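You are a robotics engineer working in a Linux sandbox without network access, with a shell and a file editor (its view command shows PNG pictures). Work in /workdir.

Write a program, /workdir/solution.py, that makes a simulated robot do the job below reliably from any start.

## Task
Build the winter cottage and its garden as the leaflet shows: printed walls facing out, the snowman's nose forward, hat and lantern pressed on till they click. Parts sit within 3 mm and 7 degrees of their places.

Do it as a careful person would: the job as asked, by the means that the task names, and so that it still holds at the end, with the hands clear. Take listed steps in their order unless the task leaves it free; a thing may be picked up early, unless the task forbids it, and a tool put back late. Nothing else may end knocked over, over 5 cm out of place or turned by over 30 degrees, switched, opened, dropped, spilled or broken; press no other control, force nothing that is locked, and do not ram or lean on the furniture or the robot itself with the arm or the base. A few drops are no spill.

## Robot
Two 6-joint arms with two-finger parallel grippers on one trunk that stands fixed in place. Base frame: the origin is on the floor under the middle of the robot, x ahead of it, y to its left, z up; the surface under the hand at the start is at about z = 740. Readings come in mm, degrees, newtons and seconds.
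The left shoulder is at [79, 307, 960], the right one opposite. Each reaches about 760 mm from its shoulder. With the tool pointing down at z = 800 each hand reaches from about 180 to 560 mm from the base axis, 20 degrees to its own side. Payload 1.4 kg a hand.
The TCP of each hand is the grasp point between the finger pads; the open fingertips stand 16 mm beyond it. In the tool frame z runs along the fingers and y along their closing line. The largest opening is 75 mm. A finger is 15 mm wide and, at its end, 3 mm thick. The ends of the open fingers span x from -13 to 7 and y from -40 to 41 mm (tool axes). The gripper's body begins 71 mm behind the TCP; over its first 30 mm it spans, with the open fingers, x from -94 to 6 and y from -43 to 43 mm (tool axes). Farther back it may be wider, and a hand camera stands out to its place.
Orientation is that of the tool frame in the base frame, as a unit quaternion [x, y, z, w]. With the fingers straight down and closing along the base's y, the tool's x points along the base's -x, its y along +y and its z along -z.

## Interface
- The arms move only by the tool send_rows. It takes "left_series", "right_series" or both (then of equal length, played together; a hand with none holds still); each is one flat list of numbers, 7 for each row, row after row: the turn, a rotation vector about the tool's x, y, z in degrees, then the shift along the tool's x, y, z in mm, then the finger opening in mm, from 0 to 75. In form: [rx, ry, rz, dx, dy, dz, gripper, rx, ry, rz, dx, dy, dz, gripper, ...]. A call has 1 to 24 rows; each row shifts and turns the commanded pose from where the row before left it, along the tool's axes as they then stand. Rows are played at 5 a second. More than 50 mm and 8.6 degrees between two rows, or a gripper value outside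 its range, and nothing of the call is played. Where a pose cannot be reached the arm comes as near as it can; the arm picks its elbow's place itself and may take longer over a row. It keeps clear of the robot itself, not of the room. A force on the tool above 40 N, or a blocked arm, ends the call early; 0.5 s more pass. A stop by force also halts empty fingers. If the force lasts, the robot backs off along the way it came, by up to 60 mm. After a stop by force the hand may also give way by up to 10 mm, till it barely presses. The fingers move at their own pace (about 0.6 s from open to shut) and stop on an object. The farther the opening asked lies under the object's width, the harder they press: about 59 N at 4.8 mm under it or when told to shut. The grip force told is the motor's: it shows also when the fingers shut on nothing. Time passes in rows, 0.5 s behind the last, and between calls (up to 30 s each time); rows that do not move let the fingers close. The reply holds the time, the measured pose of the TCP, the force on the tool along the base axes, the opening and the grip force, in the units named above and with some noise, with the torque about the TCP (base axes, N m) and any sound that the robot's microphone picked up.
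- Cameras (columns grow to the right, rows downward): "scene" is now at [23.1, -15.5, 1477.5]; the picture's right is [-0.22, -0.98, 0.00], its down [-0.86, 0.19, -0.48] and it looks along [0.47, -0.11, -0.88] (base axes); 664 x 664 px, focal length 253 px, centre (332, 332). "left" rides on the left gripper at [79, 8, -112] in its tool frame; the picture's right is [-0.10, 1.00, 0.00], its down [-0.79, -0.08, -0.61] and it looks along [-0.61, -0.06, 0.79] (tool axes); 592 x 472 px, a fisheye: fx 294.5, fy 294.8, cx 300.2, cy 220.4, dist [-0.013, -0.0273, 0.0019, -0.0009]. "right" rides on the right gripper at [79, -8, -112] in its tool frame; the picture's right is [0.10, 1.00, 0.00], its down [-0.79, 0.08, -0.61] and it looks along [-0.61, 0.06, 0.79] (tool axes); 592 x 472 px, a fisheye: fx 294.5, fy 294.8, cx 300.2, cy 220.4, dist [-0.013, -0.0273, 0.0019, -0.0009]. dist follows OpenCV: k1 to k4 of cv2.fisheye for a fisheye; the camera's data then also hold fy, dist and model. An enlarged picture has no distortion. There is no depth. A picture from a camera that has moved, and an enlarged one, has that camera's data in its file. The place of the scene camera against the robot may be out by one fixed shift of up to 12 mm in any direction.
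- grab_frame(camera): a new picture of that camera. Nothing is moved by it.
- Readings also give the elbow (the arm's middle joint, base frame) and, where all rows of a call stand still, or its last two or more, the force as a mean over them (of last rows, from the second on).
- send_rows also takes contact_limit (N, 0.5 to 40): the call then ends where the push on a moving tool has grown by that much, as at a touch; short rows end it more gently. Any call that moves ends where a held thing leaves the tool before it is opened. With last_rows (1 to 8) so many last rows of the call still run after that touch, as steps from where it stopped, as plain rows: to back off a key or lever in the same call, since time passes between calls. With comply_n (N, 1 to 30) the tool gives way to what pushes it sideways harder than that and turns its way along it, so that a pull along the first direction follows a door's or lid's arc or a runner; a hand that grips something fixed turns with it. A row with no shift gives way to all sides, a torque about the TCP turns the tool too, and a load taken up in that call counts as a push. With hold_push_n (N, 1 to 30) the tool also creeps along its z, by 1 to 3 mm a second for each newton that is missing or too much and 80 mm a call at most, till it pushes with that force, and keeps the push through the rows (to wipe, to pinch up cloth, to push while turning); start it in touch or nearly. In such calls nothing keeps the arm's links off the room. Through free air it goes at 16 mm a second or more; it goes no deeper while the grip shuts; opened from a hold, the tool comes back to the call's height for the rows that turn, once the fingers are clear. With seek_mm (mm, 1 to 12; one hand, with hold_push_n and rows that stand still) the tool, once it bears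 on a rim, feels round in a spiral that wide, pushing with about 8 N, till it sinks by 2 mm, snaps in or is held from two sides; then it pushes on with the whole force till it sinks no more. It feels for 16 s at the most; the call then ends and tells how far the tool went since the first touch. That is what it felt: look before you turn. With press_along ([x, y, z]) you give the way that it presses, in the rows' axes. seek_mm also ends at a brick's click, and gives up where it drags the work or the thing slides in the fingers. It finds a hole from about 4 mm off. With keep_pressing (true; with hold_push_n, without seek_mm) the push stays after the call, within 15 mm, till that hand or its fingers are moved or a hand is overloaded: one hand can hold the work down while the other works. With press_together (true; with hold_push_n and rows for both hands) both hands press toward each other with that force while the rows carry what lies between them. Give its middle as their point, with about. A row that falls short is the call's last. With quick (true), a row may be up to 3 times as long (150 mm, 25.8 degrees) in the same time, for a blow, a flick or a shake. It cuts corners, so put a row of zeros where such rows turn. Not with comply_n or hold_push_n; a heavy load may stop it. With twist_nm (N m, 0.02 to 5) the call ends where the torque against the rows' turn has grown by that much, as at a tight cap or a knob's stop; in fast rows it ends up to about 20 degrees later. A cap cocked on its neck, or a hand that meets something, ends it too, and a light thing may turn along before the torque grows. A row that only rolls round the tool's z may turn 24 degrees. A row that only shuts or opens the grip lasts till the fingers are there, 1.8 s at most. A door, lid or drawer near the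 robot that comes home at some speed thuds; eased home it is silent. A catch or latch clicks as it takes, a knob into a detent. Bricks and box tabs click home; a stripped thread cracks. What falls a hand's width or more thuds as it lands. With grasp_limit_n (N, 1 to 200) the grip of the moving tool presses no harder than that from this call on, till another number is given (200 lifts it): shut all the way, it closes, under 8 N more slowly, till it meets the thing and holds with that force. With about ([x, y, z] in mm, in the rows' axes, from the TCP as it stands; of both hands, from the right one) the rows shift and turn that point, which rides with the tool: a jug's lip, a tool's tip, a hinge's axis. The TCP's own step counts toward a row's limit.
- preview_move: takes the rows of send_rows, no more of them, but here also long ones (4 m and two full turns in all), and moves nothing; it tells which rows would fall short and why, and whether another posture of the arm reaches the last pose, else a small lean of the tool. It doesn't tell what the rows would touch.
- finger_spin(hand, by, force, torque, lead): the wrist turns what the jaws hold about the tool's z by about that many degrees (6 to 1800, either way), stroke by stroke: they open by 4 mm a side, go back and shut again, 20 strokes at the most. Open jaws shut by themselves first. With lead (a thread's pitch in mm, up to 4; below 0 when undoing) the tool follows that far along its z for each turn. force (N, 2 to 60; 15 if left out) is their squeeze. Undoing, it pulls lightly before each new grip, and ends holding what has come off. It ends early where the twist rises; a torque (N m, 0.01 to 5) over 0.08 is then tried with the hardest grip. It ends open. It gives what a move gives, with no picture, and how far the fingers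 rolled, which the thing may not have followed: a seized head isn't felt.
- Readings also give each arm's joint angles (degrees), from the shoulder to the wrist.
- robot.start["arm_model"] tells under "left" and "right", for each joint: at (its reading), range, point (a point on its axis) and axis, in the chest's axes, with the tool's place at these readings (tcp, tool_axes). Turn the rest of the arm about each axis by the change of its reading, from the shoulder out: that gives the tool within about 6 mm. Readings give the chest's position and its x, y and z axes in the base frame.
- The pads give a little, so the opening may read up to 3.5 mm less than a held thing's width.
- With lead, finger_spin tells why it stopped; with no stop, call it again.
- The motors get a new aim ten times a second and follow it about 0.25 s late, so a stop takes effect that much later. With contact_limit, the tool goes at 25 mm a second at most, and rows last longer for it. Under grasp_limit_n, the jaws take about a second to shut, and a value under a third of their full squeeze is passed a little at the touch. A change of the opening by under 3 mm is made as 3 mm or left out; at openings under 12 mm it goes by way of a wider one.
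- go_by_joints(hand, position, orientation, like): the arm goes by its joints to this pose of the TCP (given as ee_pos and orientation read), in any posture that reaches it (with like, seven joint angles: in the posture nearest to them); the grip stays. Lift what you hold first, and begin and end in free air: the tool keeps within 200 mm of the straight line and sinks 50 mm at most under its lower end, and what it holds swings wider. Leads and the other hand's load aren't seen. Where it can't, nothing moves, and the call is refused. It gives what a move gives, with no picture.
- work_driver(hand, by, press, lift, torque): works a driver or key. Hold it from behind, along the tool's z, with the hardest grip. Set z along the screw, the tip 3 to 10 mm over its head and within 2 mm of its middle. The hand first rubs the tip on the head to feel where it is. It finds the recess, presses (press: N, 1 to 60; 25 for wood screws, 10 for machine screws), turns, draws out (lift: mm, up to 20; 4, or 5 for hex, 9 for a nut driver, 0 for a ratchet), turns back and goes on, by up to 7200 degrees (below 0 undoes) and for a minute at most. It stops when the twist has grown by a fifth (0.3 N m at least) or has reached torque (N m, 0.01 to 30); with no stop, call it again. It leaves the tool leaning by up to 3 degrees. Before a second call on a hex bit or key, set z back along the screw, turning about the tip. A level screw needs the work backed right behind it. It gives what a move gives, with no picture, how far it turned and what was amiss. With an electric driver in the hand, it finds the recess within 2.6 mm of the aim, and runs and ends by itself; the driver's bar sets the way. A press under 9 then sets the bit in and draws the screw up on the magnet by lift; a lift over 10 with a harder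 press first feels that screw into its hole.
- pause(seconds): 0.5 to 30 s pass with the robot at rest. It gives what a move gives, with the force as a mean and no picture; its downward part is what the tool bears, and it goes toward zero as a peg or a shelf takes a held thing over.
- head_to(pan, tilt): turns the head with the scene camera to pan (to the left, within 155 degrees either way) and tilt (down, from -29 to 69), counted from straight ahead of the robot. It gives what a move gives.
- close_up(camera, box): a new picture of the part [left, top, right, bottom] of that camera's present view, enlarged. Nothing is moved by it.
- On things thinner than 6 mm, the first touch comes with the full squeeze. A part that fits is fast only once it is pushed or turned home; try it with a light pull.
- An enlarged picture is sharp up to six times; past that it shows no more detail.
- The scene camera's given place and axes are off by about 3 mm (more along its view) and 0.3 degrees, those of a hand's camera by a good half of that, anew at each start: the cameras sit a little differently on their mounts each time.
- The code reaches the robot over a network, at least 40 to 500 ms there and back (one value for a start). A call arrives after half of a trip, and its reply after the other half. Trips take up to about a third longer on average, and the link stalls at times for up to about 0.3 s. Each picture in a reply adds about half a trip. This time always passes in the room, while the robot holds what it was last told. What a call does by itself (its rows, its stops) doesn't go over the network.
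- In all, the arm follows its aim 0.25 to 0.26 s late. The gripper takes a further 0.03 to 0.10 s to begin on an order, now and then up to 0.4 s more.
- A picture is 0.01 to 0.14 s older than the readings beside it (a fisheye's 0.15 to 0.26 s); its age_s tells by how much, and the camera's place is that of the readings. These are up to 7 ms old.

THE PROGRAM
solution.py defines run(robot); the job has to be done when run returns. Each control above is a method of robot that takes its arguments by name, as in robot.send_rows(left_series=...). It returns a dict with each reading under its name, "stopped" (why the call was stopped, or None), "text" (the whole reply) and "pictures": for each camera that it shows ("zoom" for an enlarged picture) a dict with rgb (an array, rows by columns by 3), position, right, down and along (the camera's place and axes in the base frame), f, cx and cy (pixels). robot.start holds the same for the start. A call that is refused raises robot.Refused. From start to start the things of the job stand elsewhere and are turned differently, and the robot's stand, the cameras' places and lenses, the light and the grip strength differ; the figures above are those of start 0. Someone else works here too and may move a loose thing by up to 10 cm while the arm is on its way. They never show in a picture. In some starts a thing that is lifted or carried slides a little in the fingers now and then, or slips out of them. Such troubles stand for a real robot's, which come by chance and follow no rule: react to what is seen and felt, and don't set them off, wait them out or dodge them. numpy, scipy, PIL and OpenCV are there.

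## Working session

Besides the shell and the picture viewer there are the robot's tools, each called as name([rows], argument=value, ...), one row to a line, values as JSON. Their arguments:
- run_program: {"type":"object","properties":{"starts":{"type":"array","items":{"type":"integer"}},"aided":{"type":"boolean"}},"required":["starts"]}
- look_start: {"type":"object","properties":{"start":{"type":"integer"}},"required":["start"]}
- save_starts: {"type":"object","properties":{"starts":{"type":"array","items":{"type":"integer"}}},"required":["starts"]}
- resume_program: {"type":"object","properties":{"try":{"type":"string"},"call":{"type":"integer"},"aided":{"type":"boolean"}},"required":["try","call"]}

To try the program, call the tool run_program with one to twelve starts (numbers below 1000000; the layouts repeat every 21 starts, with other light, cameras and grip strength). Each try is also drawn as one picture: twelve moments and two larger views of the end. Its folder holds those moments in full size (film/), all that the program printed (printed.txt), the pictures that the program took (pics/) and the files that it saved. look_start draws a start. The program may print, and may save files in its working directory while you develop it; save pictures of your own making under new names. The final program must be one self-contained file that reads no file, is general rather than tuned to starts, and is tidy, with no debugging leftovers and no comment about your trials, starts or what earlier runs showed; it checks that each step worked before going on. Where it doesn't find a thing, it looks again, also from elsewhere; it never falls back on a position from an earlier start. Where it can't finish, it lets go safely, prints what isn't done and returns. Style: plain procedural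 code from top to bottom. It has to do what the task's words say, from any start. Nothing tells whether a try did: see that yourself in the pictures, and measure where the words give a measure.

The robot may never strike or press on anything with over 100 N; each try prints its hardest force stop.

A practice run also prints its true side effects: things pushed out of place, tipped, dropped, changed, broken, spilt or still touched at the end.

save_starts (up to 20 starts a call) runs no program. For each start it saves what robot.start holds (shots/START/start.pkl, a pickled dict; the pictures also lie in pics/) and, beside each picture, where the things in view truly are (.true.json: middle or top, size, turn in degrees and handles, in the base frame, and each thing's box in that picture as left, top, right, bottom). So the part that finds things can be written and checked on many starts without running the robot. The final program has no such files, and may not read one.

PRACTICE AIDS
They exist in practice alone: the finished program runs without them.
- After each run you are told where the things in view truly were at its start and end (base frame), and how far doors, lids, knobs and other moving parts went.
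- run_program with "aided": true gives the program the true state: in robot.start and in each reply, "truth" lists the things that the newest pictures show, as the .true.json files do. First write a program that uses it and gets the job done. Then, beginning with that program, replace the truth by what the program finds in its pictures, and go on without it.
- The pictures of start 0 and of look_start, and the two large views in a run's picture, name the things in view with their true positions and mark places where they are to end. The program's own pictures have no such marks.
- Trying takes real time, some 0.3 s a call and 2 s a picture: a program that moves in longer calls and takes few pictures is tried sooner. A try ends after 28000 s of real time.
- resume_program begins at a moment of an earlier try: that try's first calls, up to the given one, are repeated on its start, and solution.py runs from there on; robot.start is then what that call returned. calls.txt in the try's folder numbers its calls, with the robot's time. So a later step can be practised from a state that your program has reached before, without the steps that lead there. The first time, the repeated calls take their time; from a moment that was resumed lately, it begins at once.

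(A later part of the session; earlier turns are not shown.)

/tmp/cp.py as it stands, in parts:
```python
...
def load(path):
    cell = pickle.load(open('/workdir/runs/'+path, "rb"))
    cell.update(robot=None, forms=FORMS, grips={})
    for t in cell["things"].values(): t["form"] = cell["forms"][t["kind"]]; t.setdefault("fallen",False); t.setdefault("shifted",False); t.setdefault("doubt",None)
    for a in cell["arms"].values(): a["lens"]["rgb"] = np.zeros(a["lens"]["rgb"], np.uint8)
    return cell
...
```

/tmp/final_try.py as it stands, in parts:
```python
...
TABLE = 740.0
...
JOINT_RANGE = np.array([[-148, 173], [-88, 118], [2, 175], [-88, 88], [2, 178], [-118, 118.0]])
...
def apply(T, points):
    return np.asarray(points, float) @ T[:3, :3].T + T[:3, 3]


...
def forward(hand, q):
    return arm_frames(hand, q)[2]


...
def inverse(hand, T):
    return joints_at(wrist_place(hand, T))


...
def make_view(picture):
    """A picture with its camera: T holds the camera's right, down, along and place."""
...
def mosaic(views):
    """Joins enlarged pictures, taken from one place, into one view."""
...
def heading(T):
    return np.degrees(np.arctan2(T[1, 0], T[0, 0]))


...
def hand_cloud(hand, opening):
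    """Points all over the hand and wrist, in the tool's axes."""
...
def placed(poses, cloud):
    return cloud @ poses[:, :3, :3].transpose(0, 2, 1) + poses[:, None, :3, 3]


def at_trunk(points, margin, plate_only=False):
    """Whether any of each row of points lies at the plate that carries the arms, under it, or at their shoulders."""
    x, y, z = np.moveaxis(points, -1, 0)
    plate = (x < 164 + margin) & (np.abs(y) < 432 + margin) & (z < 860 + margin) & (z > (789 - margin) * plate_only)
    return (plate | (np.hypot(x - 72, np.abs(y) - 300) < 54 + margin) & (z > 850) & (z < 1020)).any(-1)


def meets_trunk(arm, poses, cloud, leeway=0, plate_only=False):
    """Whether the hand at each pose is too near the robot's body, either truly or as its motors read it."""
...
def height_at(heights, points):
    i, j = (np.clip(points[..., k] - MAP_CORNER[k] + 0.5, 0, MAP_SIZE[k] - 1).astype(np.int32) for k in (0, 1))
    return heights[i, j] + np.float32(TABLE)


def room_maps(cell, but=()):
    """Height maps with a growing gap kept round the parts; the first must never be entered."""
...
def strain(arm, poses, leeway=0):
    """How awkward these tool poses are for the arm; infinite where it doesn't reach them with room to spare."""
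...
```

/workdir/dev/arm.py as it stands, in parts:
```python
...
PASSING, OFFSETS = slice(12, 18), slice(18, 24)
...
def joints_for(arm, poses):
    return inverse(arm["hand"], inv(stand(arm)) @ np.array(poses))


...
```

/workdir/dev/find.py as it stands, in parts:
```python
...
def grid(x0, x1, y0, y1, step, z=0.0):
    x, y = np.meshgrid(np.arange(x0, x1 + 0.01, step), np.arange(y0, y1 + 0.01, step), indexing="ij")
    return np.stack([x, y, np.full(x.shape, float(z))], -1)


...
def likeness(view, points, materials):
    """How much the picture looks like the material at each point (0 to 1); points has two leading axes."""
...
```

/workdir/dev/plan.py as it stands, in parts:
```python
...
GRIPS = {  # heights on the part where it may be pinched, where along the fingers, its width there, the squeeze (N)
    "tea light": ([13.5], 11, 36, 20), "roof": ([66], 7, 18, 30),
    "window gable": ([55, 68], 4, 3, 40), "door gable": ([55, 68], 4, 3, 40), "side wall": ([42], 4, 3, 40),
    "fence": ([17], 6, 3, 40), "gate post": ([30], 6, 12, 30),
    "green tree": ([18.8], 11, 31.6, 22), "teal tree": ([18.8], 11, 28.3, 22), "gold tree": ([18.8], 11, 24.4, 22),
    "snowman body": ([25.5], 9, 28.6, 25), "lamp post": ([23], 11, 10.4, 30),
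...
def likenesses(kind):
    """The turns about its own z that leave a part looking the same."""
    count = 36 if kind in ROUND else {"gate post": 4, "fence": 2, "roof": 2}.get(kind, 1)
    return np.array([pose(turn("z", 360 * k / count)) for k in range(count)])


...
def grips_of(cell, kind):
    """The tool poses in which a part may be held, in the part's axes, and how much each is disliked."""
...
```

View /workdir/pics/a.png

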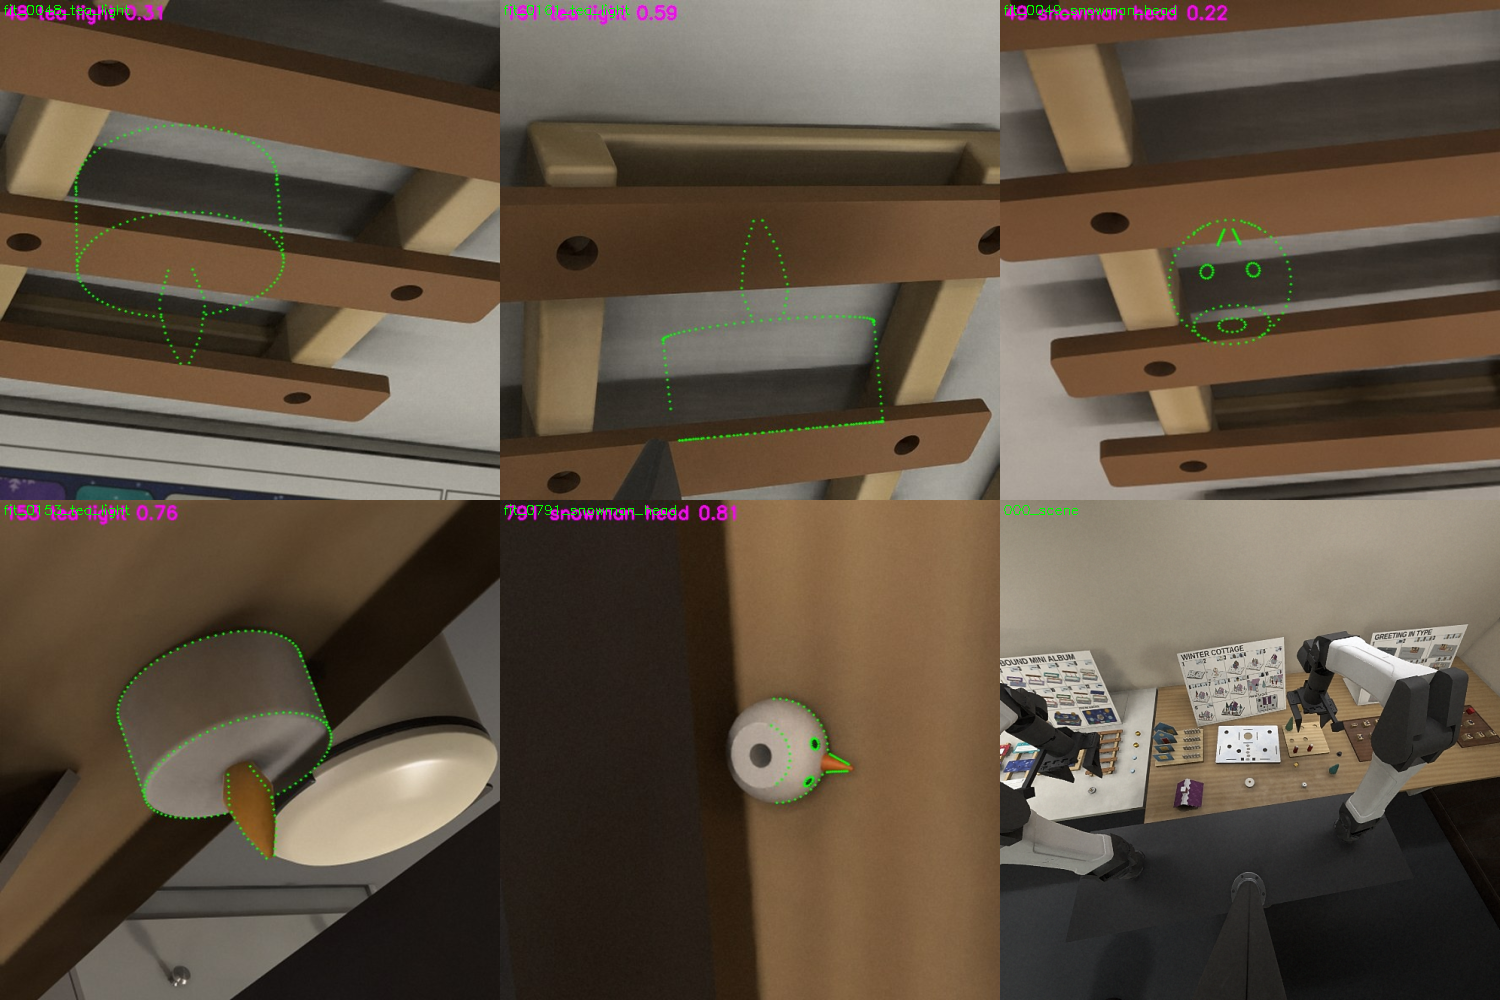

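```bash
cd /workdir; cat /tmp/t3.py /tmp/sv2.py /tmp/cp.py; grep -v "inch \|fit base\|steer\|dip to" runs/038_start124/log.txt | head -50 | cut -c1-150; grep -h "survey" runs/038*/log.txt | awk '{print}' | grep -E " [4-9][0-9][0-9]\. +7[0-9][0-9]\.\]"
```

```text
exec(open('/tmp/sv2.py').read())
F=folders()
S=sorted(F)[int(sys.argv[1])::2]
for s in S:
    t=time.time(); cell={'forms':FORMS}
    views=views_of(*F[s])
    scene_views=lambda c: views
    ok=survey(cell); tr=layout(s%21); out=[]
    if not ok: print(s,'FAIL',list(cell['things']),flush=True); continue
    for n in LOOSE:
        th=cell['things'][n]; w=n.replace(' tree',' paper tree'); c=[x for x in tr if w in x['name']]
        if th['T'] is None: out.append(n+':none'); continue
        d=min([np.linalg.norm((middle_of(th)-x['centre'])[:2]) for x in c] or [-1])
        if d>16 or (not th['sure'] and n!='snowman head'): out.append('%s:%.0f%s'%(n,d,'' if th['sure'] else '?'))
    print(s%21,s,[(cell['things'][b]['T'][:2,3].round().tolist(),round(heading(cell['things'][b]['T']),1)) for b in BOARDS],out,'%.0fs'%(time.time()-t),flush=True)
    pickle.dump({k:(v['T'],v['sure'],v['on']) for k,v in cell['things'].items()},open('/tmp/svres_%d.pkl'%s,'wb'))
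exec(open('/workdir/dev/lib.py').read())
def say(*a): pass
FORMS=kit_shapes()
import time,re
def folders():
    out={}
    for d in sorted(glob.glob('/workdir/runs/*_start*')):
        fs=sorted(os.path.basename(f) for f in glob.glob(d+'/pics/*.png'))
        for i,f in enumerate(fs[:20]):
            if f.endswith('scene.png') and not f.startswith('000') and len(fs)>i+6 and all(g.endswith('zoom.png') for g in fs[i+1:i+7]) and not (len(fs)>i+7 and fs[i+7].endswith('zoom.png') and int(fs[i+7][:3])==int(f[:3])+7):
                if int(f[:3])<14 and int(d.split('/')[-1][:3])>=10:
                    out[int(d.split('start')[1].split('_')[0])]=(d,int(f[:3]))
                break
    return out
def views_of(d,k=7):
    return mosaic([make_view(load(d+'/pics/%03d_zoom.png'%i)) for i in range(k+1,k+7)]),make_view(load(d+'/pics/%03d_scene.png'%k))
import sys; sys.path.insert(0,'/workdir/dev')
import pickle, numpy as np
src=''.join(open('/workdir/dev/%s.py'%m).read() for m in 'head kin geo vis shapes find survey arm room plan look act job'.split())
exec(src)
np.set_printoptions(precision=2, suppress=True, linewidth=200)
def say(*a): print(*a)
def trace(*a): pass
trace_board=trace_inch=trace
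FORMS=kit_shapes()
def load(path):
    cell = pickle.load(open('/workdir/runs/'+path, "rb"))
    cell.update(robot=None, forms=FORMS, grips={})
    for t in cell["things"].values(): t["form"] = cell["forms"][t["kind"]]; t.setdefault("fallen",False); t.setdefault("shifted",False); t.setdefault("doubt",None)
    for a in cell["arms"].values(): a["lens"]["rgb"] = np.zeros(a["lens"]["rgb"], np.uint8)
    return cell
def show(cell):
    for n,t in cell['things'].items():
        print('%-14s'%n, t['on'], None if t['T'] is None else (t['T'][:3,3].round(), round(heading(t['T'])), round(np.degrees(np.arccos(min(1,t['T'][2,2]))))), t['done'])
[15 13s] survey roof 0.92 None [295. 294. 740.]
[15 13s] survey green tree 0.75 None [ 247. -229.  740.]
[15 13s] survey teal tree 1.02 None [ 622. -193.  740.]
[15 13s] survey snowman body 0.75 None [ 640. -314.  740.]
[15 13s] survey tea light 0.43 None [277. 101. 740.]
[15 13s] survey gold tree 0.64 None [ 227. -117.  740.]
[15 13s] survey snowman head 0.27 None [543. 561. 740.]
[15 13s] survey lamp post 0.69 None [ 604. -379.  740.]
[15 13s] survey lantern 0.67 None [233. -73. 747.]
[15 13s] survey hat 0.63 None [244. -18. 740.]
[44 100s] front 205.0 band [-413.  395.] [array([-8., -1.,  4.]), array([17.,  1.,  1.])]
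[48 115s] fit rack               share 0.80 n 710 surprise 1.1 d [2.1 2.9 2.1] [ 0.4 -0.2  0.1]
[49 115s] fit snowman head       share 0.30 n 131 col 0.39 surprise 0.8 d [-0.9 -2.2 -0.1] [ 0.  -0.  -0.7] sd [1.02 0.14 0.62]
[49 115s] fit snowman head       share 0.30 n 133 col 0.39 surprise 1.2 d [ 0.5 -3.5 -0. ] [ 0.  -0.  -0.9] sd [0.98 0.12 0.6 ]
[49 115s] nose 0.39 median 0.13 turn 75
[49 115s] fit snowman head       share 0.22 n 152 col 0.42 surprise 1.0 d [2.8 0.  0.3] [ 0.1 -0.   1.6] sd [0.95 0.12 0.59]
[49 115s] other snowman head 0.30 against 0.17 [51. 50. 79.]
[52 124s] fit snowman head       share 0.23 n 119 col 0.54 surprise 1.5 d [0.  4.4 0.9] [ 0.1 -0.1 -2.7] sd [0.44 0.7  0.96]
[52 124s] fit snowman head       share 0.21 n 125 col 0.32 surprise 1.5 d [ 4.7 -1.   0.4] [ 0. -0. -2.] sd [0.54 0.6  1.03]
[52 124s] nose 0.38 median 0.05 turn 93
[52 124s] fit snowman head       share 0.20 n 147 col 0.41 surprise 0.3 d [-0.1  0.1  0. ] [-0.  -0.  -1.7] sd [0.48 0.7  0.98]
[52 124s] other snowman head 0.31 against 0.16 [100. 103. 101.]
[56 135s] fit snowman head       share 0.17 n 134 col 0.16 surprise 2.0 d [5.2 1.  0.6] [ 0.1 -0.1 -6.9] sd [0.73 0.37 1.08]
[56 135s] fit snowman head       share 0.17 n 135 col 0.31 surprise 1.0 d [0.7 0.1 0. ] [ 0.  -0.  -5.8] sd [0.71 0.36 1.06]
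[56 135s] nose 0.34 median 0.04 turn 270
[56 135s] fit snowman head       share 0.22 n 124 col 0.18 surprise 0.3 d [-0.5 -0.5 -0. ] [-0.  -0.  -1.4] sd [0.76 0.36 1.09]
[56 135s] other snowman head 0.23 against 0.08 [ 47.  53. 155.]
[60 148s] fit snowman head       share 0.20 n 134 col 0.55 surprise 0.6 d [0.4 1.6 0.5] [ 0.  -0.  -1.5] sd [0.58 1.04 0.68]
[60 148s] fit snowman head       share 0.23 n 133 col 0.45 surprise 1.4 d [-4.2  1.7 -0.5] [-0.   0.1 -0.9] sd [0.61 1.17 0.7 ]
[60 148s] nose 0.22 median 0.05 turn 351
[60 148s] other snowman head 0.36 against 0.22 [  5.   9. 126.]
[64 161s] fit snowman head       share 0.22 n 129 col 0.43 surprise 0.6 d [-0.2 -0.6 -0. ] [-0.   0.   3.2] sd [1.19 0.92 0.82]
[64 161s] fit snowman head       share 0.23 n 131 col 0.17 surprise 3.0 d [-7.5 -5.7 -1.3] [-0.1  0.2 -2.2] sd [0.97 0.78 0.74]
[64 161s] nose 0.37 median 0.06 turn 99
[64 161s] fit snowman head       share 0.22 n 150 col 0.39 surprise 1.6 d [4.5 1.1 1. ] [ 0.1 -0.1 -1.4] sd [1.16 0.87 0.78]
[64 161s] other snowman head 0.42 against 0.16 [ 46.  41. 139.]
[67 173s] fit rack               share 0.85 n 753 surprise 0.6 d [-0.9  1.   0.9] [0.1 0.  0.2]
[68 173s] fit snowman head       share 0.21 n 128 col 0.38 surprise 1.2 d [3.3 0.4 0.3] [ 0.1 -0.   1.5] sd [0.87 0.49 0.54]
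[68 173s] fit snowman head       share 0.23 n 127 col 0.38 surprise 0.8 d [0.2 1.4 0. ] [-0.  -0.   3.7] sd [0.86 0.43 0.55]
[68 173s] nose 0.19 median 0.06 turn 57
[68 173s] other snowman head 0.37 against 0.16 [16. 19. 57.]
[78 182s] search snowman head None 0.27 [498.35 560.08 740.05] None
[80 190s] fit rack               share 0.79 n 938 surprise 0.3 d [ 0.3 -0.5  0.3] [ 0.  -0.  -0.1]
[81 190s] fit snowman head       share 0.26 n 134 col 0.41 surprise 2.4 d [-0.9 -6.7 -0.2] [-0.   0.   5.5] sd [0.83 0.11 0.52]
[81 190s] fit snowman head       share 0.27 n 134 col 0.41 surprise 1.5 d [-2.4 -2.9 -0.2] [-0.   0.   5.4] sd [0.84 0.11 0.53]
[81 190s] nose 0.39 median 0.11 turn 78
[81 190s] fit snowman head       share 0.20 n 152 col 0.43 surprise 1.2 d [3.3 0.1 0.3] [ 0.  -0.   1.5] sd [0.81 0.1  0.52]
[81 190s] other snowman head 0.27 against 0.17 [ 57.  62. 169.]
[85 203s] fit snowman head       share 0.26 n 133 col 0.28 surprise 1.2 d [-2.1  0.7 -0.1] [0.  0.  5.8] sd [0.13 0.74 0.92]
[85 203s] fit snowman head       share 0.25 n 133 col 0.28 surprise 2.9 d [-8.1  3.8 -0.2] [0.  0.1 5.8] sd [0.13 0.74 0.92]
[15 15s] survey snowman head 0.19 None [588. 560. 751.]
[15 13s] survey snowman head 0.27 None [543. 561. 740.]
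[16 16s] survey snowman head 0.19 None [536. 570. 740.]
[14 12s] survey snowman head 0.19 None [596. 565. 751.]
[15 15s] survey snowman head 0.18 None [498. 565. 751.]
[15 14s] survey lantern 0.67 None [451. 432. 747.]
[15 15s] survey snowman head 0.2 None [483. 554. 751.]
[14 12s] survey tea light 0.23 None [546. 522. 740.]
[14 12s] survey snowman head 0.29 None [439. 540. 740.]
[14 13s] survey snowman head 0.19 None [594. 569. 740.]
[15 15s] survey snowman head 0.17 None [480. 565. 740.]
```

```bash
cd /workdir; grep -n "AREA" dev/*.py dev_old8/find.py | grep -v "^dev/e"; sed -n '/^def colour_spots/,/^def /p' dev/find.py; cat > /tmp/edge.py <<'EOF'
exec(open('/tmp/sv2.py').read())
def views8(d):
    fs=sorted(os.path.basename(f) for f in glob.glob(d+'/pics/*.png'))
    i=[i for i,f in enumerate(fs) if f.endswith('scene.png') and not f.startswith('000')][0]
    return mosaic([make_view(load(d+'/pics/'+f)) for f in fs[i+1:i+9]]),make_view(load(d+'/pics/'+fs[i]))
if __name__=='__main__' and len(sys.argv)==1:
  for d in sorted(glob.glob('/workdir/runs/038*')):
    view,wide=views8(d)
    cp=pickle.load(open(sorted(glob.glob(d+'/cp_*.pkl'),key=lambda f:int(f.split('_')[-1][:-4]))[0],'rb'))
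    view['T']=cp['level']@view['T']
    ry=cp['things']['rack']['home'][1,3]
    p=grid(200,750,ry,ry+330,10,TABLE)
    w=(likeness(view,p,['wood'])>0.3).mean(0)
    print(d[-3:],round(ry),' '.join('%2d'%(100*x) for x in w))
EOF
python3 /tmp/edge.py
```

```text
dev/find.py:13:AREA = (150, 800, -640, 580)
dev/find.py:74:    points = grid(*AREA, step)
dev/map.py:10:    return cv2.resize(im,None,fx=.6,fy=.6,interpolation=cv2.INTER_AREA)
dev/sheet.py:7:        im=cv2.resize(im,None,fx=s,fy=s,interpolation=cv2.INTER_AREA if s<1 else cv2.INTER_CUBIC)
dev/vis.py:72:    tone = cv2.resize(tone, None, fx=1 / shrink, fy=1 / shrink, interpolation=cv2.INTER_AREA)
dev_old8/find.py:13:AREA = (150, 780, -580, 440)
dev_old8/find.py:74:    points = grid(*AREA, step)
def colour_spots(view, material, size, height, screens, count):
    """The places where a blob of this material and size shows best. height(points) is its level, or 0 to skip."""
    step = max(2.0, size / 5)
    points = grid(*AREA, step)
    points[..., 2] = height(points)
    image = np.where(points[..., 2] > 0, likeness(view, points, [material]), 0).astype(np.float32)
    image = cv2.GaussianBlur(image, (0, 0), 0.3 * size / step) - 0.6 * cv2.GaussianBlur(image, (0, 0), size / step)
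    peak = (image >= cv2.dilate(image, np.ones((2 * int(0.5 * size / step) + 1,) * 2))) & (image > 0.04)
    spots = points[peak][np.argsort(-image[peak])[:300]]
    return spots[~covered(screens, view["T"][:3, 3], spots)][:count]


def match_near(view, form, poses, reach, screens):
123 220 91 94 94 85 75 75 71 71 69 69 69 78  3  0  0  0  0  0  0  0  0  0  0  0  0  0  1 21  5  3  8  7  8 12
124 273 60 57 53 44 35 44 51 55 66 67 71 73 10  0  0  0  0  0  0  0  3  0  0  0  0  0  7 32 28  5  8 10 10 14
125 212 75 76 71 66 64 64 69 71 69 66 71 85 96  0  0  0  0  0  0  0  1  0  0  0  0  0  0  3 26  8  7  8  8  5
128 196 76 78 78 67 71 67 67 71 69 71 73 82 91 100  0  0  0  0  0  7  0  1  0  0  0  0  0 10 23 28  3  3  3  3
129 213 58 69 76 64 48 50 60 67 71 67 73 78 89  0  0  0  0  0  0  0  0  0  0  0  0  0  0 14 16 28  5  5  7  3
130 219 69 71 78 76 76 71 67 69 71 66 71 80  0  0  0  0  0  0  0  0  0  0  0  0  0  0 16 30 30  8  8 16  7 19
131 209 80 94 89 82 73 66 57 58 62 62 69 82 92 96  0  1  1  0  0  0  0  0  0  0  0  0  0  0 14 23  7  8  8  8
132 345 64 67 76 76 64 60 57 57 48 50 53 53 62 76 83  0  0  0  0  0  0  0  0  0  0  0  0  0  0 23 19  5  1  5
133 253 83 85 85 85 83 78 76 75 73 73 75 80 92 100  0  0  0  0  0  0  0  3  0  0  0  0  0  0 14 32 21 10  7 14
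134 219 78 82 91 87 76 73 69 69 71 66 71 78 94  0  0  0  0  0  0  0  0  0  0  0  0  0  0 25 25  7  8  8 10  7
135 206 82 75 71 53 44 44 41 46 46 46 57 73 83 75  0  0  0  0  0  0  0  0  0  0  0  0  0  5 23 32  5  7  7  5
136 205 83 83 80 75 66 60 64 71 71 69 75 83 96  0  0  0  0  0  0  0  1  0  0  0  0  0  0 14 25 17  5  5 10  5
```

```bash
cd /workdir; cat > /tmp/b1.py <<'EOF'
exec(open('/tmp/cp.py').read())
import glob,re
for run,name,tag in (('038_start136','tea light','door gable'),('038_start133','snowman head','hat')):
    n=[l for l in open('/workdir/runs/%s/log.txt'%run) if 'CHECKPOINT '+tag in l][0].split()[0][1:]
    cell=load('%s/cp_%s.pkl'%(run,n)); th=cell['things'][name]; kind=th['kind']
    print(run,n,th['T'][:3,3],heading(th['T']))
    grips=grips_of(cell,kind)[0]; poses=(th['T']@likenesses(kind)@grips[:,None]).reshape(-1,4,4)
    maps=room_maps(cell,[name]); op=GRIPS[kind][2]+8
    for hand,arm in cell['arms'].items():
        s=np.isfinite(strain(arm,poses,2)); P=poses[s]
        cloud=hand_cloud(hand,op); pts=placed(P,cloud)
        free=~(height_at(maps[...,0],pts)-0.9>pts[...,2]).any(1)
        true=~at_trunk(pts,-4,True)
        full=~meets_trunk(arm,P,cloud[::2],2,True)
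        print(hand,'reach',s.sum(),'free',free.sum(),'free&true',(free&true).sum(),'all',(free&full).sum(),'errors',arm['errors'][OFFSETS].round(1))
        for T in P[free&true][::max(1,(free&true).sum()//8)]:
            q=joints_for(arm,T); read=forward(hand,q-arm['errors'][OFFSETS]); 
            m=[mm for mm in range(-20,20) if not at_trunk(apply(read,cloud),mm,True)]
            m2=[mm for mm in range(-20,30) if not at_trunk(apply(T,cloud),mm,True)]
            print('   z',T[:3,2],'y',T[:3,1],'q',q.round(),'read margin',max(m,default=-99),'true',max(m2))
        if not (free&true).any():
            s4=np.ones(len(poses),bool); pts=placed(poses,cloud); ok=~(height_at(maps[...,0],pts)-0.9>pts[...,2]).any(1)&~at_trunk(pts,-2,True)
            print('  geometric ok',ok.sum())
            q=inverse(hand,poses[ok]); sp=np.minimum(q-JOINT_RANGE[:,0],JOINT_RANGE[:,1]-q)
            for k in np.argsort(-sp.min(1))[:6]: print('   z',poses[ok][k][:3,2],'x',poses[ok][k][:3,0],'q',q[k].round(),sp[k].round())
print(JOINT_RANGE)
EOF
python3 /tmp/b1.py; cat dev/arm.py | sed -n 1,400p
```

```text
038_start136 154 [156.6  134.6  739.83] 0.007290761105643928
left reach 497 free 267 free&true 2 all 0 errors [ 0.3  0.2  0.4  3.   0.3 -1. ]
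   z [-0.54  0.19 -0.82] y [ 0.34  0.94 -0.  ] q [ 44.  44. 118.  51.  76.  20.] read margin -2 true -3
   z [-0.41  0.07 -0.91] y [ 0.17  0.98 -0.  ] q [ 42.  33. 130.  39.  77.  30.] read margin -4 true -3
right reach 337 free 234 free&true 2 all 0 errors [-0.2  0.4  0.   0.8 -0.5  0.4]
   z [-0.54  0.19 -0.82] y [ 0.34  0.94 -0.  ] q [60. 62. 75. 50. 55. 78.] read margin -2 true -3
   z [-0.41  0.07 -0.91] y [ 0.17  0.98 -0.  ] q [63. 63. 67. 58. 65. 72.] read margin -3 true -3
038_start133 792 [ 154.39 -273.68  739.83] 76.51337392237699
left reach 0 free 0 free&true 0 all 0 errors [-0.  -0.3  0.6  3.8  0.6  2.4]
  geometric ok 2
   z [-0.5  -0.06 -0.87] x [-0.86 -0.1   0.5 ] q [68. 86. 24. 79. 61. 73.] [105.  32.  22.   9.  59.  45.]
   z [-0.49  0.12 -0.87] x [-0.84  0.2   0.5 ] q [70. 86. 24. 87. 65. 53.] [103.  32.  22.   1.  63.  65.]
right reach 28 free 14 free&true 2 all 0 errors [ 0.9 -0.3  0.2 -0.1  2.6  2.4]
   z [-0.49  0.12 -0.87] y [ 0.23  0.97 -0.  ] q [ -1.  34. 139.  37.  84.  11.] read margin 1 true 0
   z [-0.5  -0.06 -0.87] y [-0.11  0.99 -0.  ] q [ 10.  34. 137.  39.  88.   3.] read margin 2 true 1
[[-148.  173.]
 [ -88.  118.]
 [   2.  175.]
 [ -88.   88.]
 [   2.  178.]
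 [-118.  118.]]


# ---------------------------------------------------------------- where a hand truly is

STIFFNESS = np.array([80, 80, 80, 10, 10, 10.0])  # N m per radian
FRICTION = np.array([0.34, 0.98, 0.45, 0.5, 0.6, 0.5])  # degrees by which a turning joint trails its aim
SCATTER = np.array([0.09, 0.1, 0.17, 0.17, 0.09, 0.09])  # degrees by which a short step goes astray
BIAS = np.array([-0.05, -0.15, -0.15, 0.12, 0, 0])  # degrees by which a joint's aim usually has to lie off its goal
MIDDLE = np.array([450.0, 0, 760])
ERRORS = np.hstack([  # how far each unknown of an arm may be off: its stand, its camera's seat, then those of slack()
    (9, 9, 3), [0.007] * 3, [1.5] * 3, [0.004] * 3, [0.12] * 6, (1.5, 0.6, 0.7, 3.5, 1.8, 2.2), [0.3] * 4, [0.12] * 2,
    [0.07] * 3])
PASSING, OFFSETS = slice(12, 18), slice(18, 24)


def new_arm(start, hand):
    """What is known of an arm. Its joints' offsets turn the hand about the TCP of the start rather than shift it."""
    q, mixing = best_joints(start, hand), np.eye(len(ERRORS))
    arm = {"hand": hand, "q": q, "aim": q, "way": np.zeros(6), "bias": BIAS, "opening": 75.0, "snapped": False,
           "t": 0.0, "width": start[hand + "_width"], "holds": None, "lens": make_view(start["pictures"][hand])}
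    mixing[:3, OFFSETS] = -levers(arm, q)
    arm.update(errors=np.hstack([0 * ERRORS[:-3], -0.13, -0.07, -0.03]), doubt=mixing @ np.diag(ERRORS ** 2) @ mixing.T,
               seat=inv(forward(hand, q)) @ arm["lens"]["T"])
    return arm


def slack(hand, q, way):
    """How the links stand off their motors per unit of: passing errors, offsets, sag, and play under load and motion."""
    points, axes, T = arm_frames(hand, q)
    lever = -np.cross(axes, apply(T, (-30, 0, -90)) - points)[:, 2]
    E = np.eye(6)
    return np.hstack([E, E, (E * lever / (300, 300, 300, 100, 100, 100))[:, 1:5], (E * np.tanh(lever / 15))[:, 3:5],
                      (E * way)[:, [0, 4, 5]]])


def stand(arm):
    return shifted(np.eye(4), MIDDLE, arm["errors"][:6])


def link_angles(arm):
    return arm["q"] + slack(arm["hand"], arm["q"], arm["way"]) @ arm["errors"][12:]


def tool_pose(arm):
    return stand(arm) @ forward(arm["hand"], link_angles(arm))


def camera_pose(arm):
    return tool_pose(arm) @ shifted(arm["seat"], arm["seat"][:3, 3], arm["errors"][6:12])


def carried(twists, start, end):
    """Twists (columns) about one point, told about another."""
    return np.vstack([twists[:3] + np.cross(twists[3:].T, end - start).T, twists[3:]])


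def camera_effects(arm, pivot):
    """The twist of the hand's camera about the pivot, per unit of each unknown."""
    points, axes, T = arm_frames(arm["hand"], link_angles(arm))
    joints = np.radians(np.vstack([np.cross(axes, pivot - points).T, axes.T]))
    return np.hstack([carried(np.eye(6), MIDDLE, pivot),
                      carried(np.kron(np.eye(2), T[:3, :3]), apply(T, arm["seat"][:3, 3]), pivot),
                      joints @ slack(arm["hand"], arm["q"], arm["way"])])


def camera_doubt(arm, pivot):
    effects = camera_effects(arm, pivot)
    return effects @ arm["doubt"] @ effects.T


def learn_errors(arm, pivot, own, found):
    """Updates an arm's unknowns from a fit of something whose place is known, but for the covariance own."""
    effects = camera_effects(arm, pivot)
    gain = arm["doubt"] @ effects.T @ np.linalg.inv(effects @ arm["doubt"] @ effects.T + own)
    rest = np.eye(len(ERRORS)) - gain @ effects
    doubt = rest @ arm["doubt"] @ rest.T + gain @ (found["cov"] + own) @ gain.T
    arm["errors"], arm["doubt"] = arm["errors"] - gain @ found["twist"], (doubt + doubt.T) / 2


def note_reply(arm, reply):
    """Takes in new readings; the passing errors fade with the way gone."""
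    q = best_joints(reply, arm["hand"])
    step = q - arm["q"]
    kept = np.ones(len(ERRORS))
    kept[PASSING] = np.exp(-np.linalg.norm(step) / 60) * np.where(np.abs(step) > 0.1, 0.9, 1)
    arm["errors"] = kept * arm["errors"]
    arm["doubt"] = arm["doubt"] * np.outer(kept, kept) + np.diag((1 - kept ** 2) * ERRORS ** 2)
    arm["q"], arm["width"], arm["t"] = q, reply[arm["hand"] + "_width"], reply["t"]
    arm["snapped"] = arm["snapped"] or "snap" in reply["text"]


# ---------------------------------------------------------------- moving

class Dropped(Exception):
    """The part that a hand held has left it."""


def sync_command(cell, arm):
    """Sets the arm's command to where the arm stands."""
    T, arm["aim"], arm["bias"] = forward(arm["hand"], arm["q"]), arm["q"], BIAS
    try:
        note_reply(arm, cell["robot"].go_by_joints(
            hand=arm["hand"], position=T[:3, 3].tolist(), like=np.insert(arm["q"], 2, 0).tolist(),
            orientation=Rotation.from_matrix(T[:3, :3]).as_quat().tolist()))
    except cell["robot"].Refused as refusal:
        say("REFUSED", refusal)
        print("the %s arm's command wasn't set anew: %s" % (arm["hand"], refusal))


def send_aims(cell, arm, aims, **options):
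    """Sends the motors through these aims, a row or more for each. Returns why it was stopped, or None."""
    hand, rows = arm["hand"], []
    for aim in aims:
        for n in range(1, 60):
            poses = [forward(hand, q) for q in np.linspace(arm["aim"], aim, n + 1)]
            steps = [inv(a) @ b for a, b in zip(poses, poses[1:])]
            steps = np.array([np.hstack([np.degrees(rotvec(step[:3, :3])), step[:3, 3]]) for step in steps])
            if np.linalg.norm(steps[:, :3], axis=1).max() < 8.5 and np.linalg.norm(steps[:, 3:], axis=1).max() < 49:
                break
        rows += [step + [float(arm["opening"])] for step in steps.tolist()]
        arm["aim"] = aim
    for part in np.array_split(np.array(rows), (len(rows) + 23) // 24):
        reply = cell["robot"].send_rows(**{hand + "_series": part.ravel().tolist()}, **options)
        note_reply(arm, reply)
        if reply["stopped"]:
            sync_command(cell, arm)
            if "left the tool" in reply["stopped"]:
                note_reply(arm, cell["robot"].pause(seconds=1.5))
            else:
                cell["mishaps"] += 1
        if arm["holds"] and arm["opening"] == 0 and arm["width"] < 1.2:
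            raise Dropped
        if reply["stopped"]:
            return reply["stopped"]
    return None


def levers(arm, q, spot=(0, 0, 0)):
    """How a spot, given in the tool's axes, moves per degree of each joint."""
    points, axes, T = arm_frames(arm["hand"], q)
    return np.radians(np.cross(axes, apply(T, spot) - points)).T


def play(cell, arm, links, pushes=None, spot=(0, 0, 0), again=True):
    """Moves through these link angles. The aims lead by the joints' friction, and by what the pushes (N) need.

    A move without pushes is a free one: it ends at rest, and teaches how far each joint stays off its aim hereabouts.
    Where it ends far off, a row has fallen short: the command is then set anew, and the rest is tried again.
    """
    at, way, motors, bias = link_angles(arm), arm["way"], arm["q"], arm["bias"]
    span = np.abs(np.array(links) - at).max(0)
    moved = span > (0.1, 0.05, 0.05, 0.05, 0.05, 0.05)
    first = (links[min(2, len(links) - 1)] - at) * moved
    aims = [motors + bias + 0.7 * FRICTION * np.sign(first) * (np.abs(first) > 0.05)] if pushes is None else []
    stretch, since, was = np.zeros(6), motors, way
    for k, q in enumerate(links):
        step = (q - at) * (np.abs(q - at) > 0.03) * moved
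        back = step * stretch < 0
        stretch, since, was = step + stretch * ~back, np.where(back, motors, since), np.where(back, way, was)
        way, at = np.where(step != 0, np.sign(step), way), at + step
        motors = at - slack(arm["hand"], at, way) @ arm["errors"][12:]
        aims.append(motors + bias + np.sign(stretch) * FRICTION)
        if pushes is not None:
            aims[-1] = aims[-1] + np.degrees(np.degrees(pushes[k] @ levers(arm, at, spot)) / 1000 / STIFFNESS)
    lead = aims[-1]
    if pushes is None:
        aims += [lead, motors + bias]
    stopped = send_aims(cell, arm, np.clip(aims, JOINT_RANGE[:, 0] + 0.5, JOINT_RANGE[:, 1] - 0.5))
    step, lag = arm["q"] - since, lead - arm["q"]
    arm["way"] = np.clip(was + step * (np.abs(step) > 0.05) / 0.13, -1, 1)
    if pushes is not None or stopped:
        return stopped
    miss = inv(forward(arm["hand"], motors)) @ forward(arm["hand"], arm["q"])
    miss = max(np.linalg.norm(miss[:3, 3]), 3 * np.degrees(np.linalg.norm(rotvec(miss[:3, :3]))))
    if miss > 5.5:
        say("ASTRAY", arm["hand"], "wanted", motors.round(1), "off", (arm["q"] - motors).round(1), round(miss, 1))
        sync_command(cell, arm)
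        if again:
            return play(cell, arm, np.linspace(link_angles(arm), links[-1], 5)[1:], again=False) if miss < 40 else "fell short"
    else:
        turned, slipped = step * np.sign(stretch) > SCATTER, (step * stretch <= 0) & (np.abs(step) > 0.12)
        bias = bias + 0.35 * turned * (lag - np.sign(stretch) * FRICTION - bias) - 0.4 * slipped * step
        arm["bias"] = np.clip(bias, lag - FRICTION - SCATTER, lag + FRICTION + SCATTER).clip(-1, 1)
    return None


def on_arc(arm, q, spot, rise):
    """The link angles q, with the shoulder alone turned so that a spot on the tool rises by so many mm."""
    return q + np.eye(6)[1] * rise / levers(arm, q, spot)[2, 1]


def inch(cell, arm, T, spot, within, above=0, per_degree=0.16):
    """Brings a spot on the tool to its place in the pose T by short steps of few joints. Returns the miss that is left.

    With above, it ends that much higher, where the shoulder alone will lower it onto its place.
    """
    misses = []
    while True:
        now, q = tool_pose(arm), link_angles(arm)
        effects = np.vstack([levers(arm, q, spot), arm_frames(arm["hand"], q)[1].T])
        miss = np.hstack([apply(now, spot) - apply(T, spot), np.degrees(rotvec(now[:3, :3] @ T[:3, :3].T))])
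        weights = np.diag([1, 1, 1] + [per_degree] * 3)
        if above:
            arc = effects[:, 1] / effects[2, 1]
            miss, weights[:, 2] = miss - above * arc, -weights @ arc
            weights[2, 2] = 0.16
        effects, miss = weights @ effects, weights @ miss
        trace_inch(arm, miss)
        misses.append(np.linalg.norm(miss))
        stuck = len(misses) > 2 and misses[-1] > max(2.5, 0.8 * misses[-3])
        if misses[-1] < within * (0.92 + 0.08 * len(misses)) or misses[-1] > 12 or stuck or len(misses) > 6:
            return misses[-1]
        choices = []
        for used in np.indices((2,) * 6).reshape(6, -1).T[1:]:
            step = np.linalg.solve((effects * used).T @ (effects * used) + 0.01 * np.eye(6), -(effects * used).T @ miss)
            astray = ((effects * used * SCATTER * (1.7, 1, 1, 1, 1, 1)) ** 2).sum()
            choices.append((((miss + effects @ step) ** 2).sum() + astray, step))
        step = min(choices, key=lambda choice: choice[0])[1]
        arm["asked"] = step
        play(cell, arm, [q + step] * 2)


def eased(length):
    """Shares of a way, row by row, with a soft start and a softer end; length is counted in full steps."""
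    n = int(np.ceil(length)) + 3
    k = np.arange(n)
    speeds = np.minimum(np.minimum(1, 0.45 * (k + 1)), 0.09 * (n - k) ** 1.7)
    return np.cumsum(speeds) / speeds.sum()


def between(A, B, shares, pivot=(0, 0, 0)):
    """Poses on the way from A to B; the pivot, given in their own axes, goes straight."""
    start = apply(A, pivot)
    twist = np.hstack([apply(B, pivot) - start, rotvec(B[:3, :3] @ A[:3, :3].T)])
    return np.array([shifted(A, start, share * twist) for share in shares])


def joints_for(arm, poses):
    return inverse(arm["hand"], inv(stand(arm)) @ np.array(poses))


def follow(cell, arm, poses, pushes=None, spot=(0, 0, 0)):
    return play(cell, arm, joints_for(arm, poses), pushes, spot)


def glide(cell, arm, T, step=20.0):
    """Moves the tool straight to the pose T, by about so many mm a row."""
    A = tool_pose(arm)
    length = max(np.linalg.norm(T[:3, 3] - A[:3, 3]) / step, np.degrees(np.linalg.norm(rotvec(T[:3, :3] @ A[:3, :3].T))) / 6)
    return follow(cell, arm, between(A, T, eased(length)))


def lifted(T, dz):
    return pose(None, (0, 0, dz)) @ T


def set_fingers(cell, arm, opening, **options):
    arm["opening"] = opening
    send_aims(cell, arm, [arm["aim"]], **options)
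    return arm["width"]


def route(cell, arm, T, opening, gap):
    """Link angles, row by row, that take the hand with what it holds to the pose T, by this gap over everything."""
    hand, cloud = arm["hand"], laden_cloud(cell, arm, opening)
    heights = widened(height_map(cell), 12)
    if np.linalg.norm((tool_pose(arm) - T)[:2, 3]) > 60:
        heights = np.maximum(heights, 98)
    ends = [wrist_place(hand, inv(stand(arm)) @ end) for end in (tool_pose(arm), T)]
    for swing in (0, 50, 100, 150):
        places = np.linspace(*ends, 31)
        places[:, 1] += swing * np.sin(np.linspace(0, np.pi, 31)) ** 0.7
        for _ in range(2):
            poses = np.array([stand(arm) @ forward(hand, q) for q in joints_at(places)])
            points = placed(poses, cloud)
            lift = (height_at(heights, points) - points[..., 2]).max(1) + gap
            lift = np.maximum(gaussian_filter1d(maximum_filter1d(lift, 5), 1.0), lift).clip(0)
            places[:, 2] += np.minimum(np.maximum.accumulate(lift), np.maximum.accumulate(lift[::-1])[::-1])
        if not meets_trunk(arm, poses[2:-2], cloud[::2]).any():
            break
    places[3:-3, 1] = np.minimum(places[3:-3, 1], np.sqrt((REACH - 6) ** 2 - places[3:-3, 2] ** 2))
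    rows = [ends[0]]
    for leg in (np.array([ends[0], places[0]]), places, np.array([places[-1], ends[1]])):
        steps = np.abs(np.diff(leg, axis=0))
        steps = np.maximum(np.linalg.norm(steps[:, :3] * (9, 1, 1), axis=1) / (42 if len(leg) > 2 else 25),
                           np.linalg.norm(steps[:, [0, 3, 4, 5]], axis=1) / 7.5)
        gone = np.hstack([0, np.cumsum(steps)])
        if gone[-1] > 0.02:
            rows += list(np.stack([np.interp(gone[-1] * eased(gone[-1]), gone, column) for column in leg.T], 1))
    return joints_at(np.array(rows[1:] or rows))


def travel(cell, arm, T, opening=None):
    """Takes the hand to the pose T; after a stop it goes on higher up. Tells whether it got there.

    Before the fingers go to another opening, they are lifted clear of what stands beside them.
    """
    if opening is not None and opening != arm["opening"]:
        swept = np.vstack([hand_cloud(arm["hand"], gap) for gap in np.linspace(arm["opening"], opening, 4)])
        swept = apply(tool_pose(arm), swept)
        rise = (height_at(widened(height_map(cell), 6), swept) - swept[:, 2]).max() + 6
        if rise > 0:
            glide(cell, arm, in_reach(arm, lifted(tool_pose(arm), rise)), 12)
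        arm["opening"] = opening
    return any(not play(cell, arm, route(cell, arm, T, arm["opening"], gap)) for gap in (15, 35, 60))


def parking(hand):
    return pose(turn("z", 55 * SIDE[hand]) @ DOWN, (215, 520 * SIDE[hand], 965))


def park(cell, but=None):
    """Takes the hands out of the way."""
    for hand, arm in cell["arms"].items():
        if arm is not but and np.linalg.norm(tool_pose(arm)[:3, 3] - parking(hand)[:3, 3]) > 30:
            travel(cell, arm, parking(hand))
```

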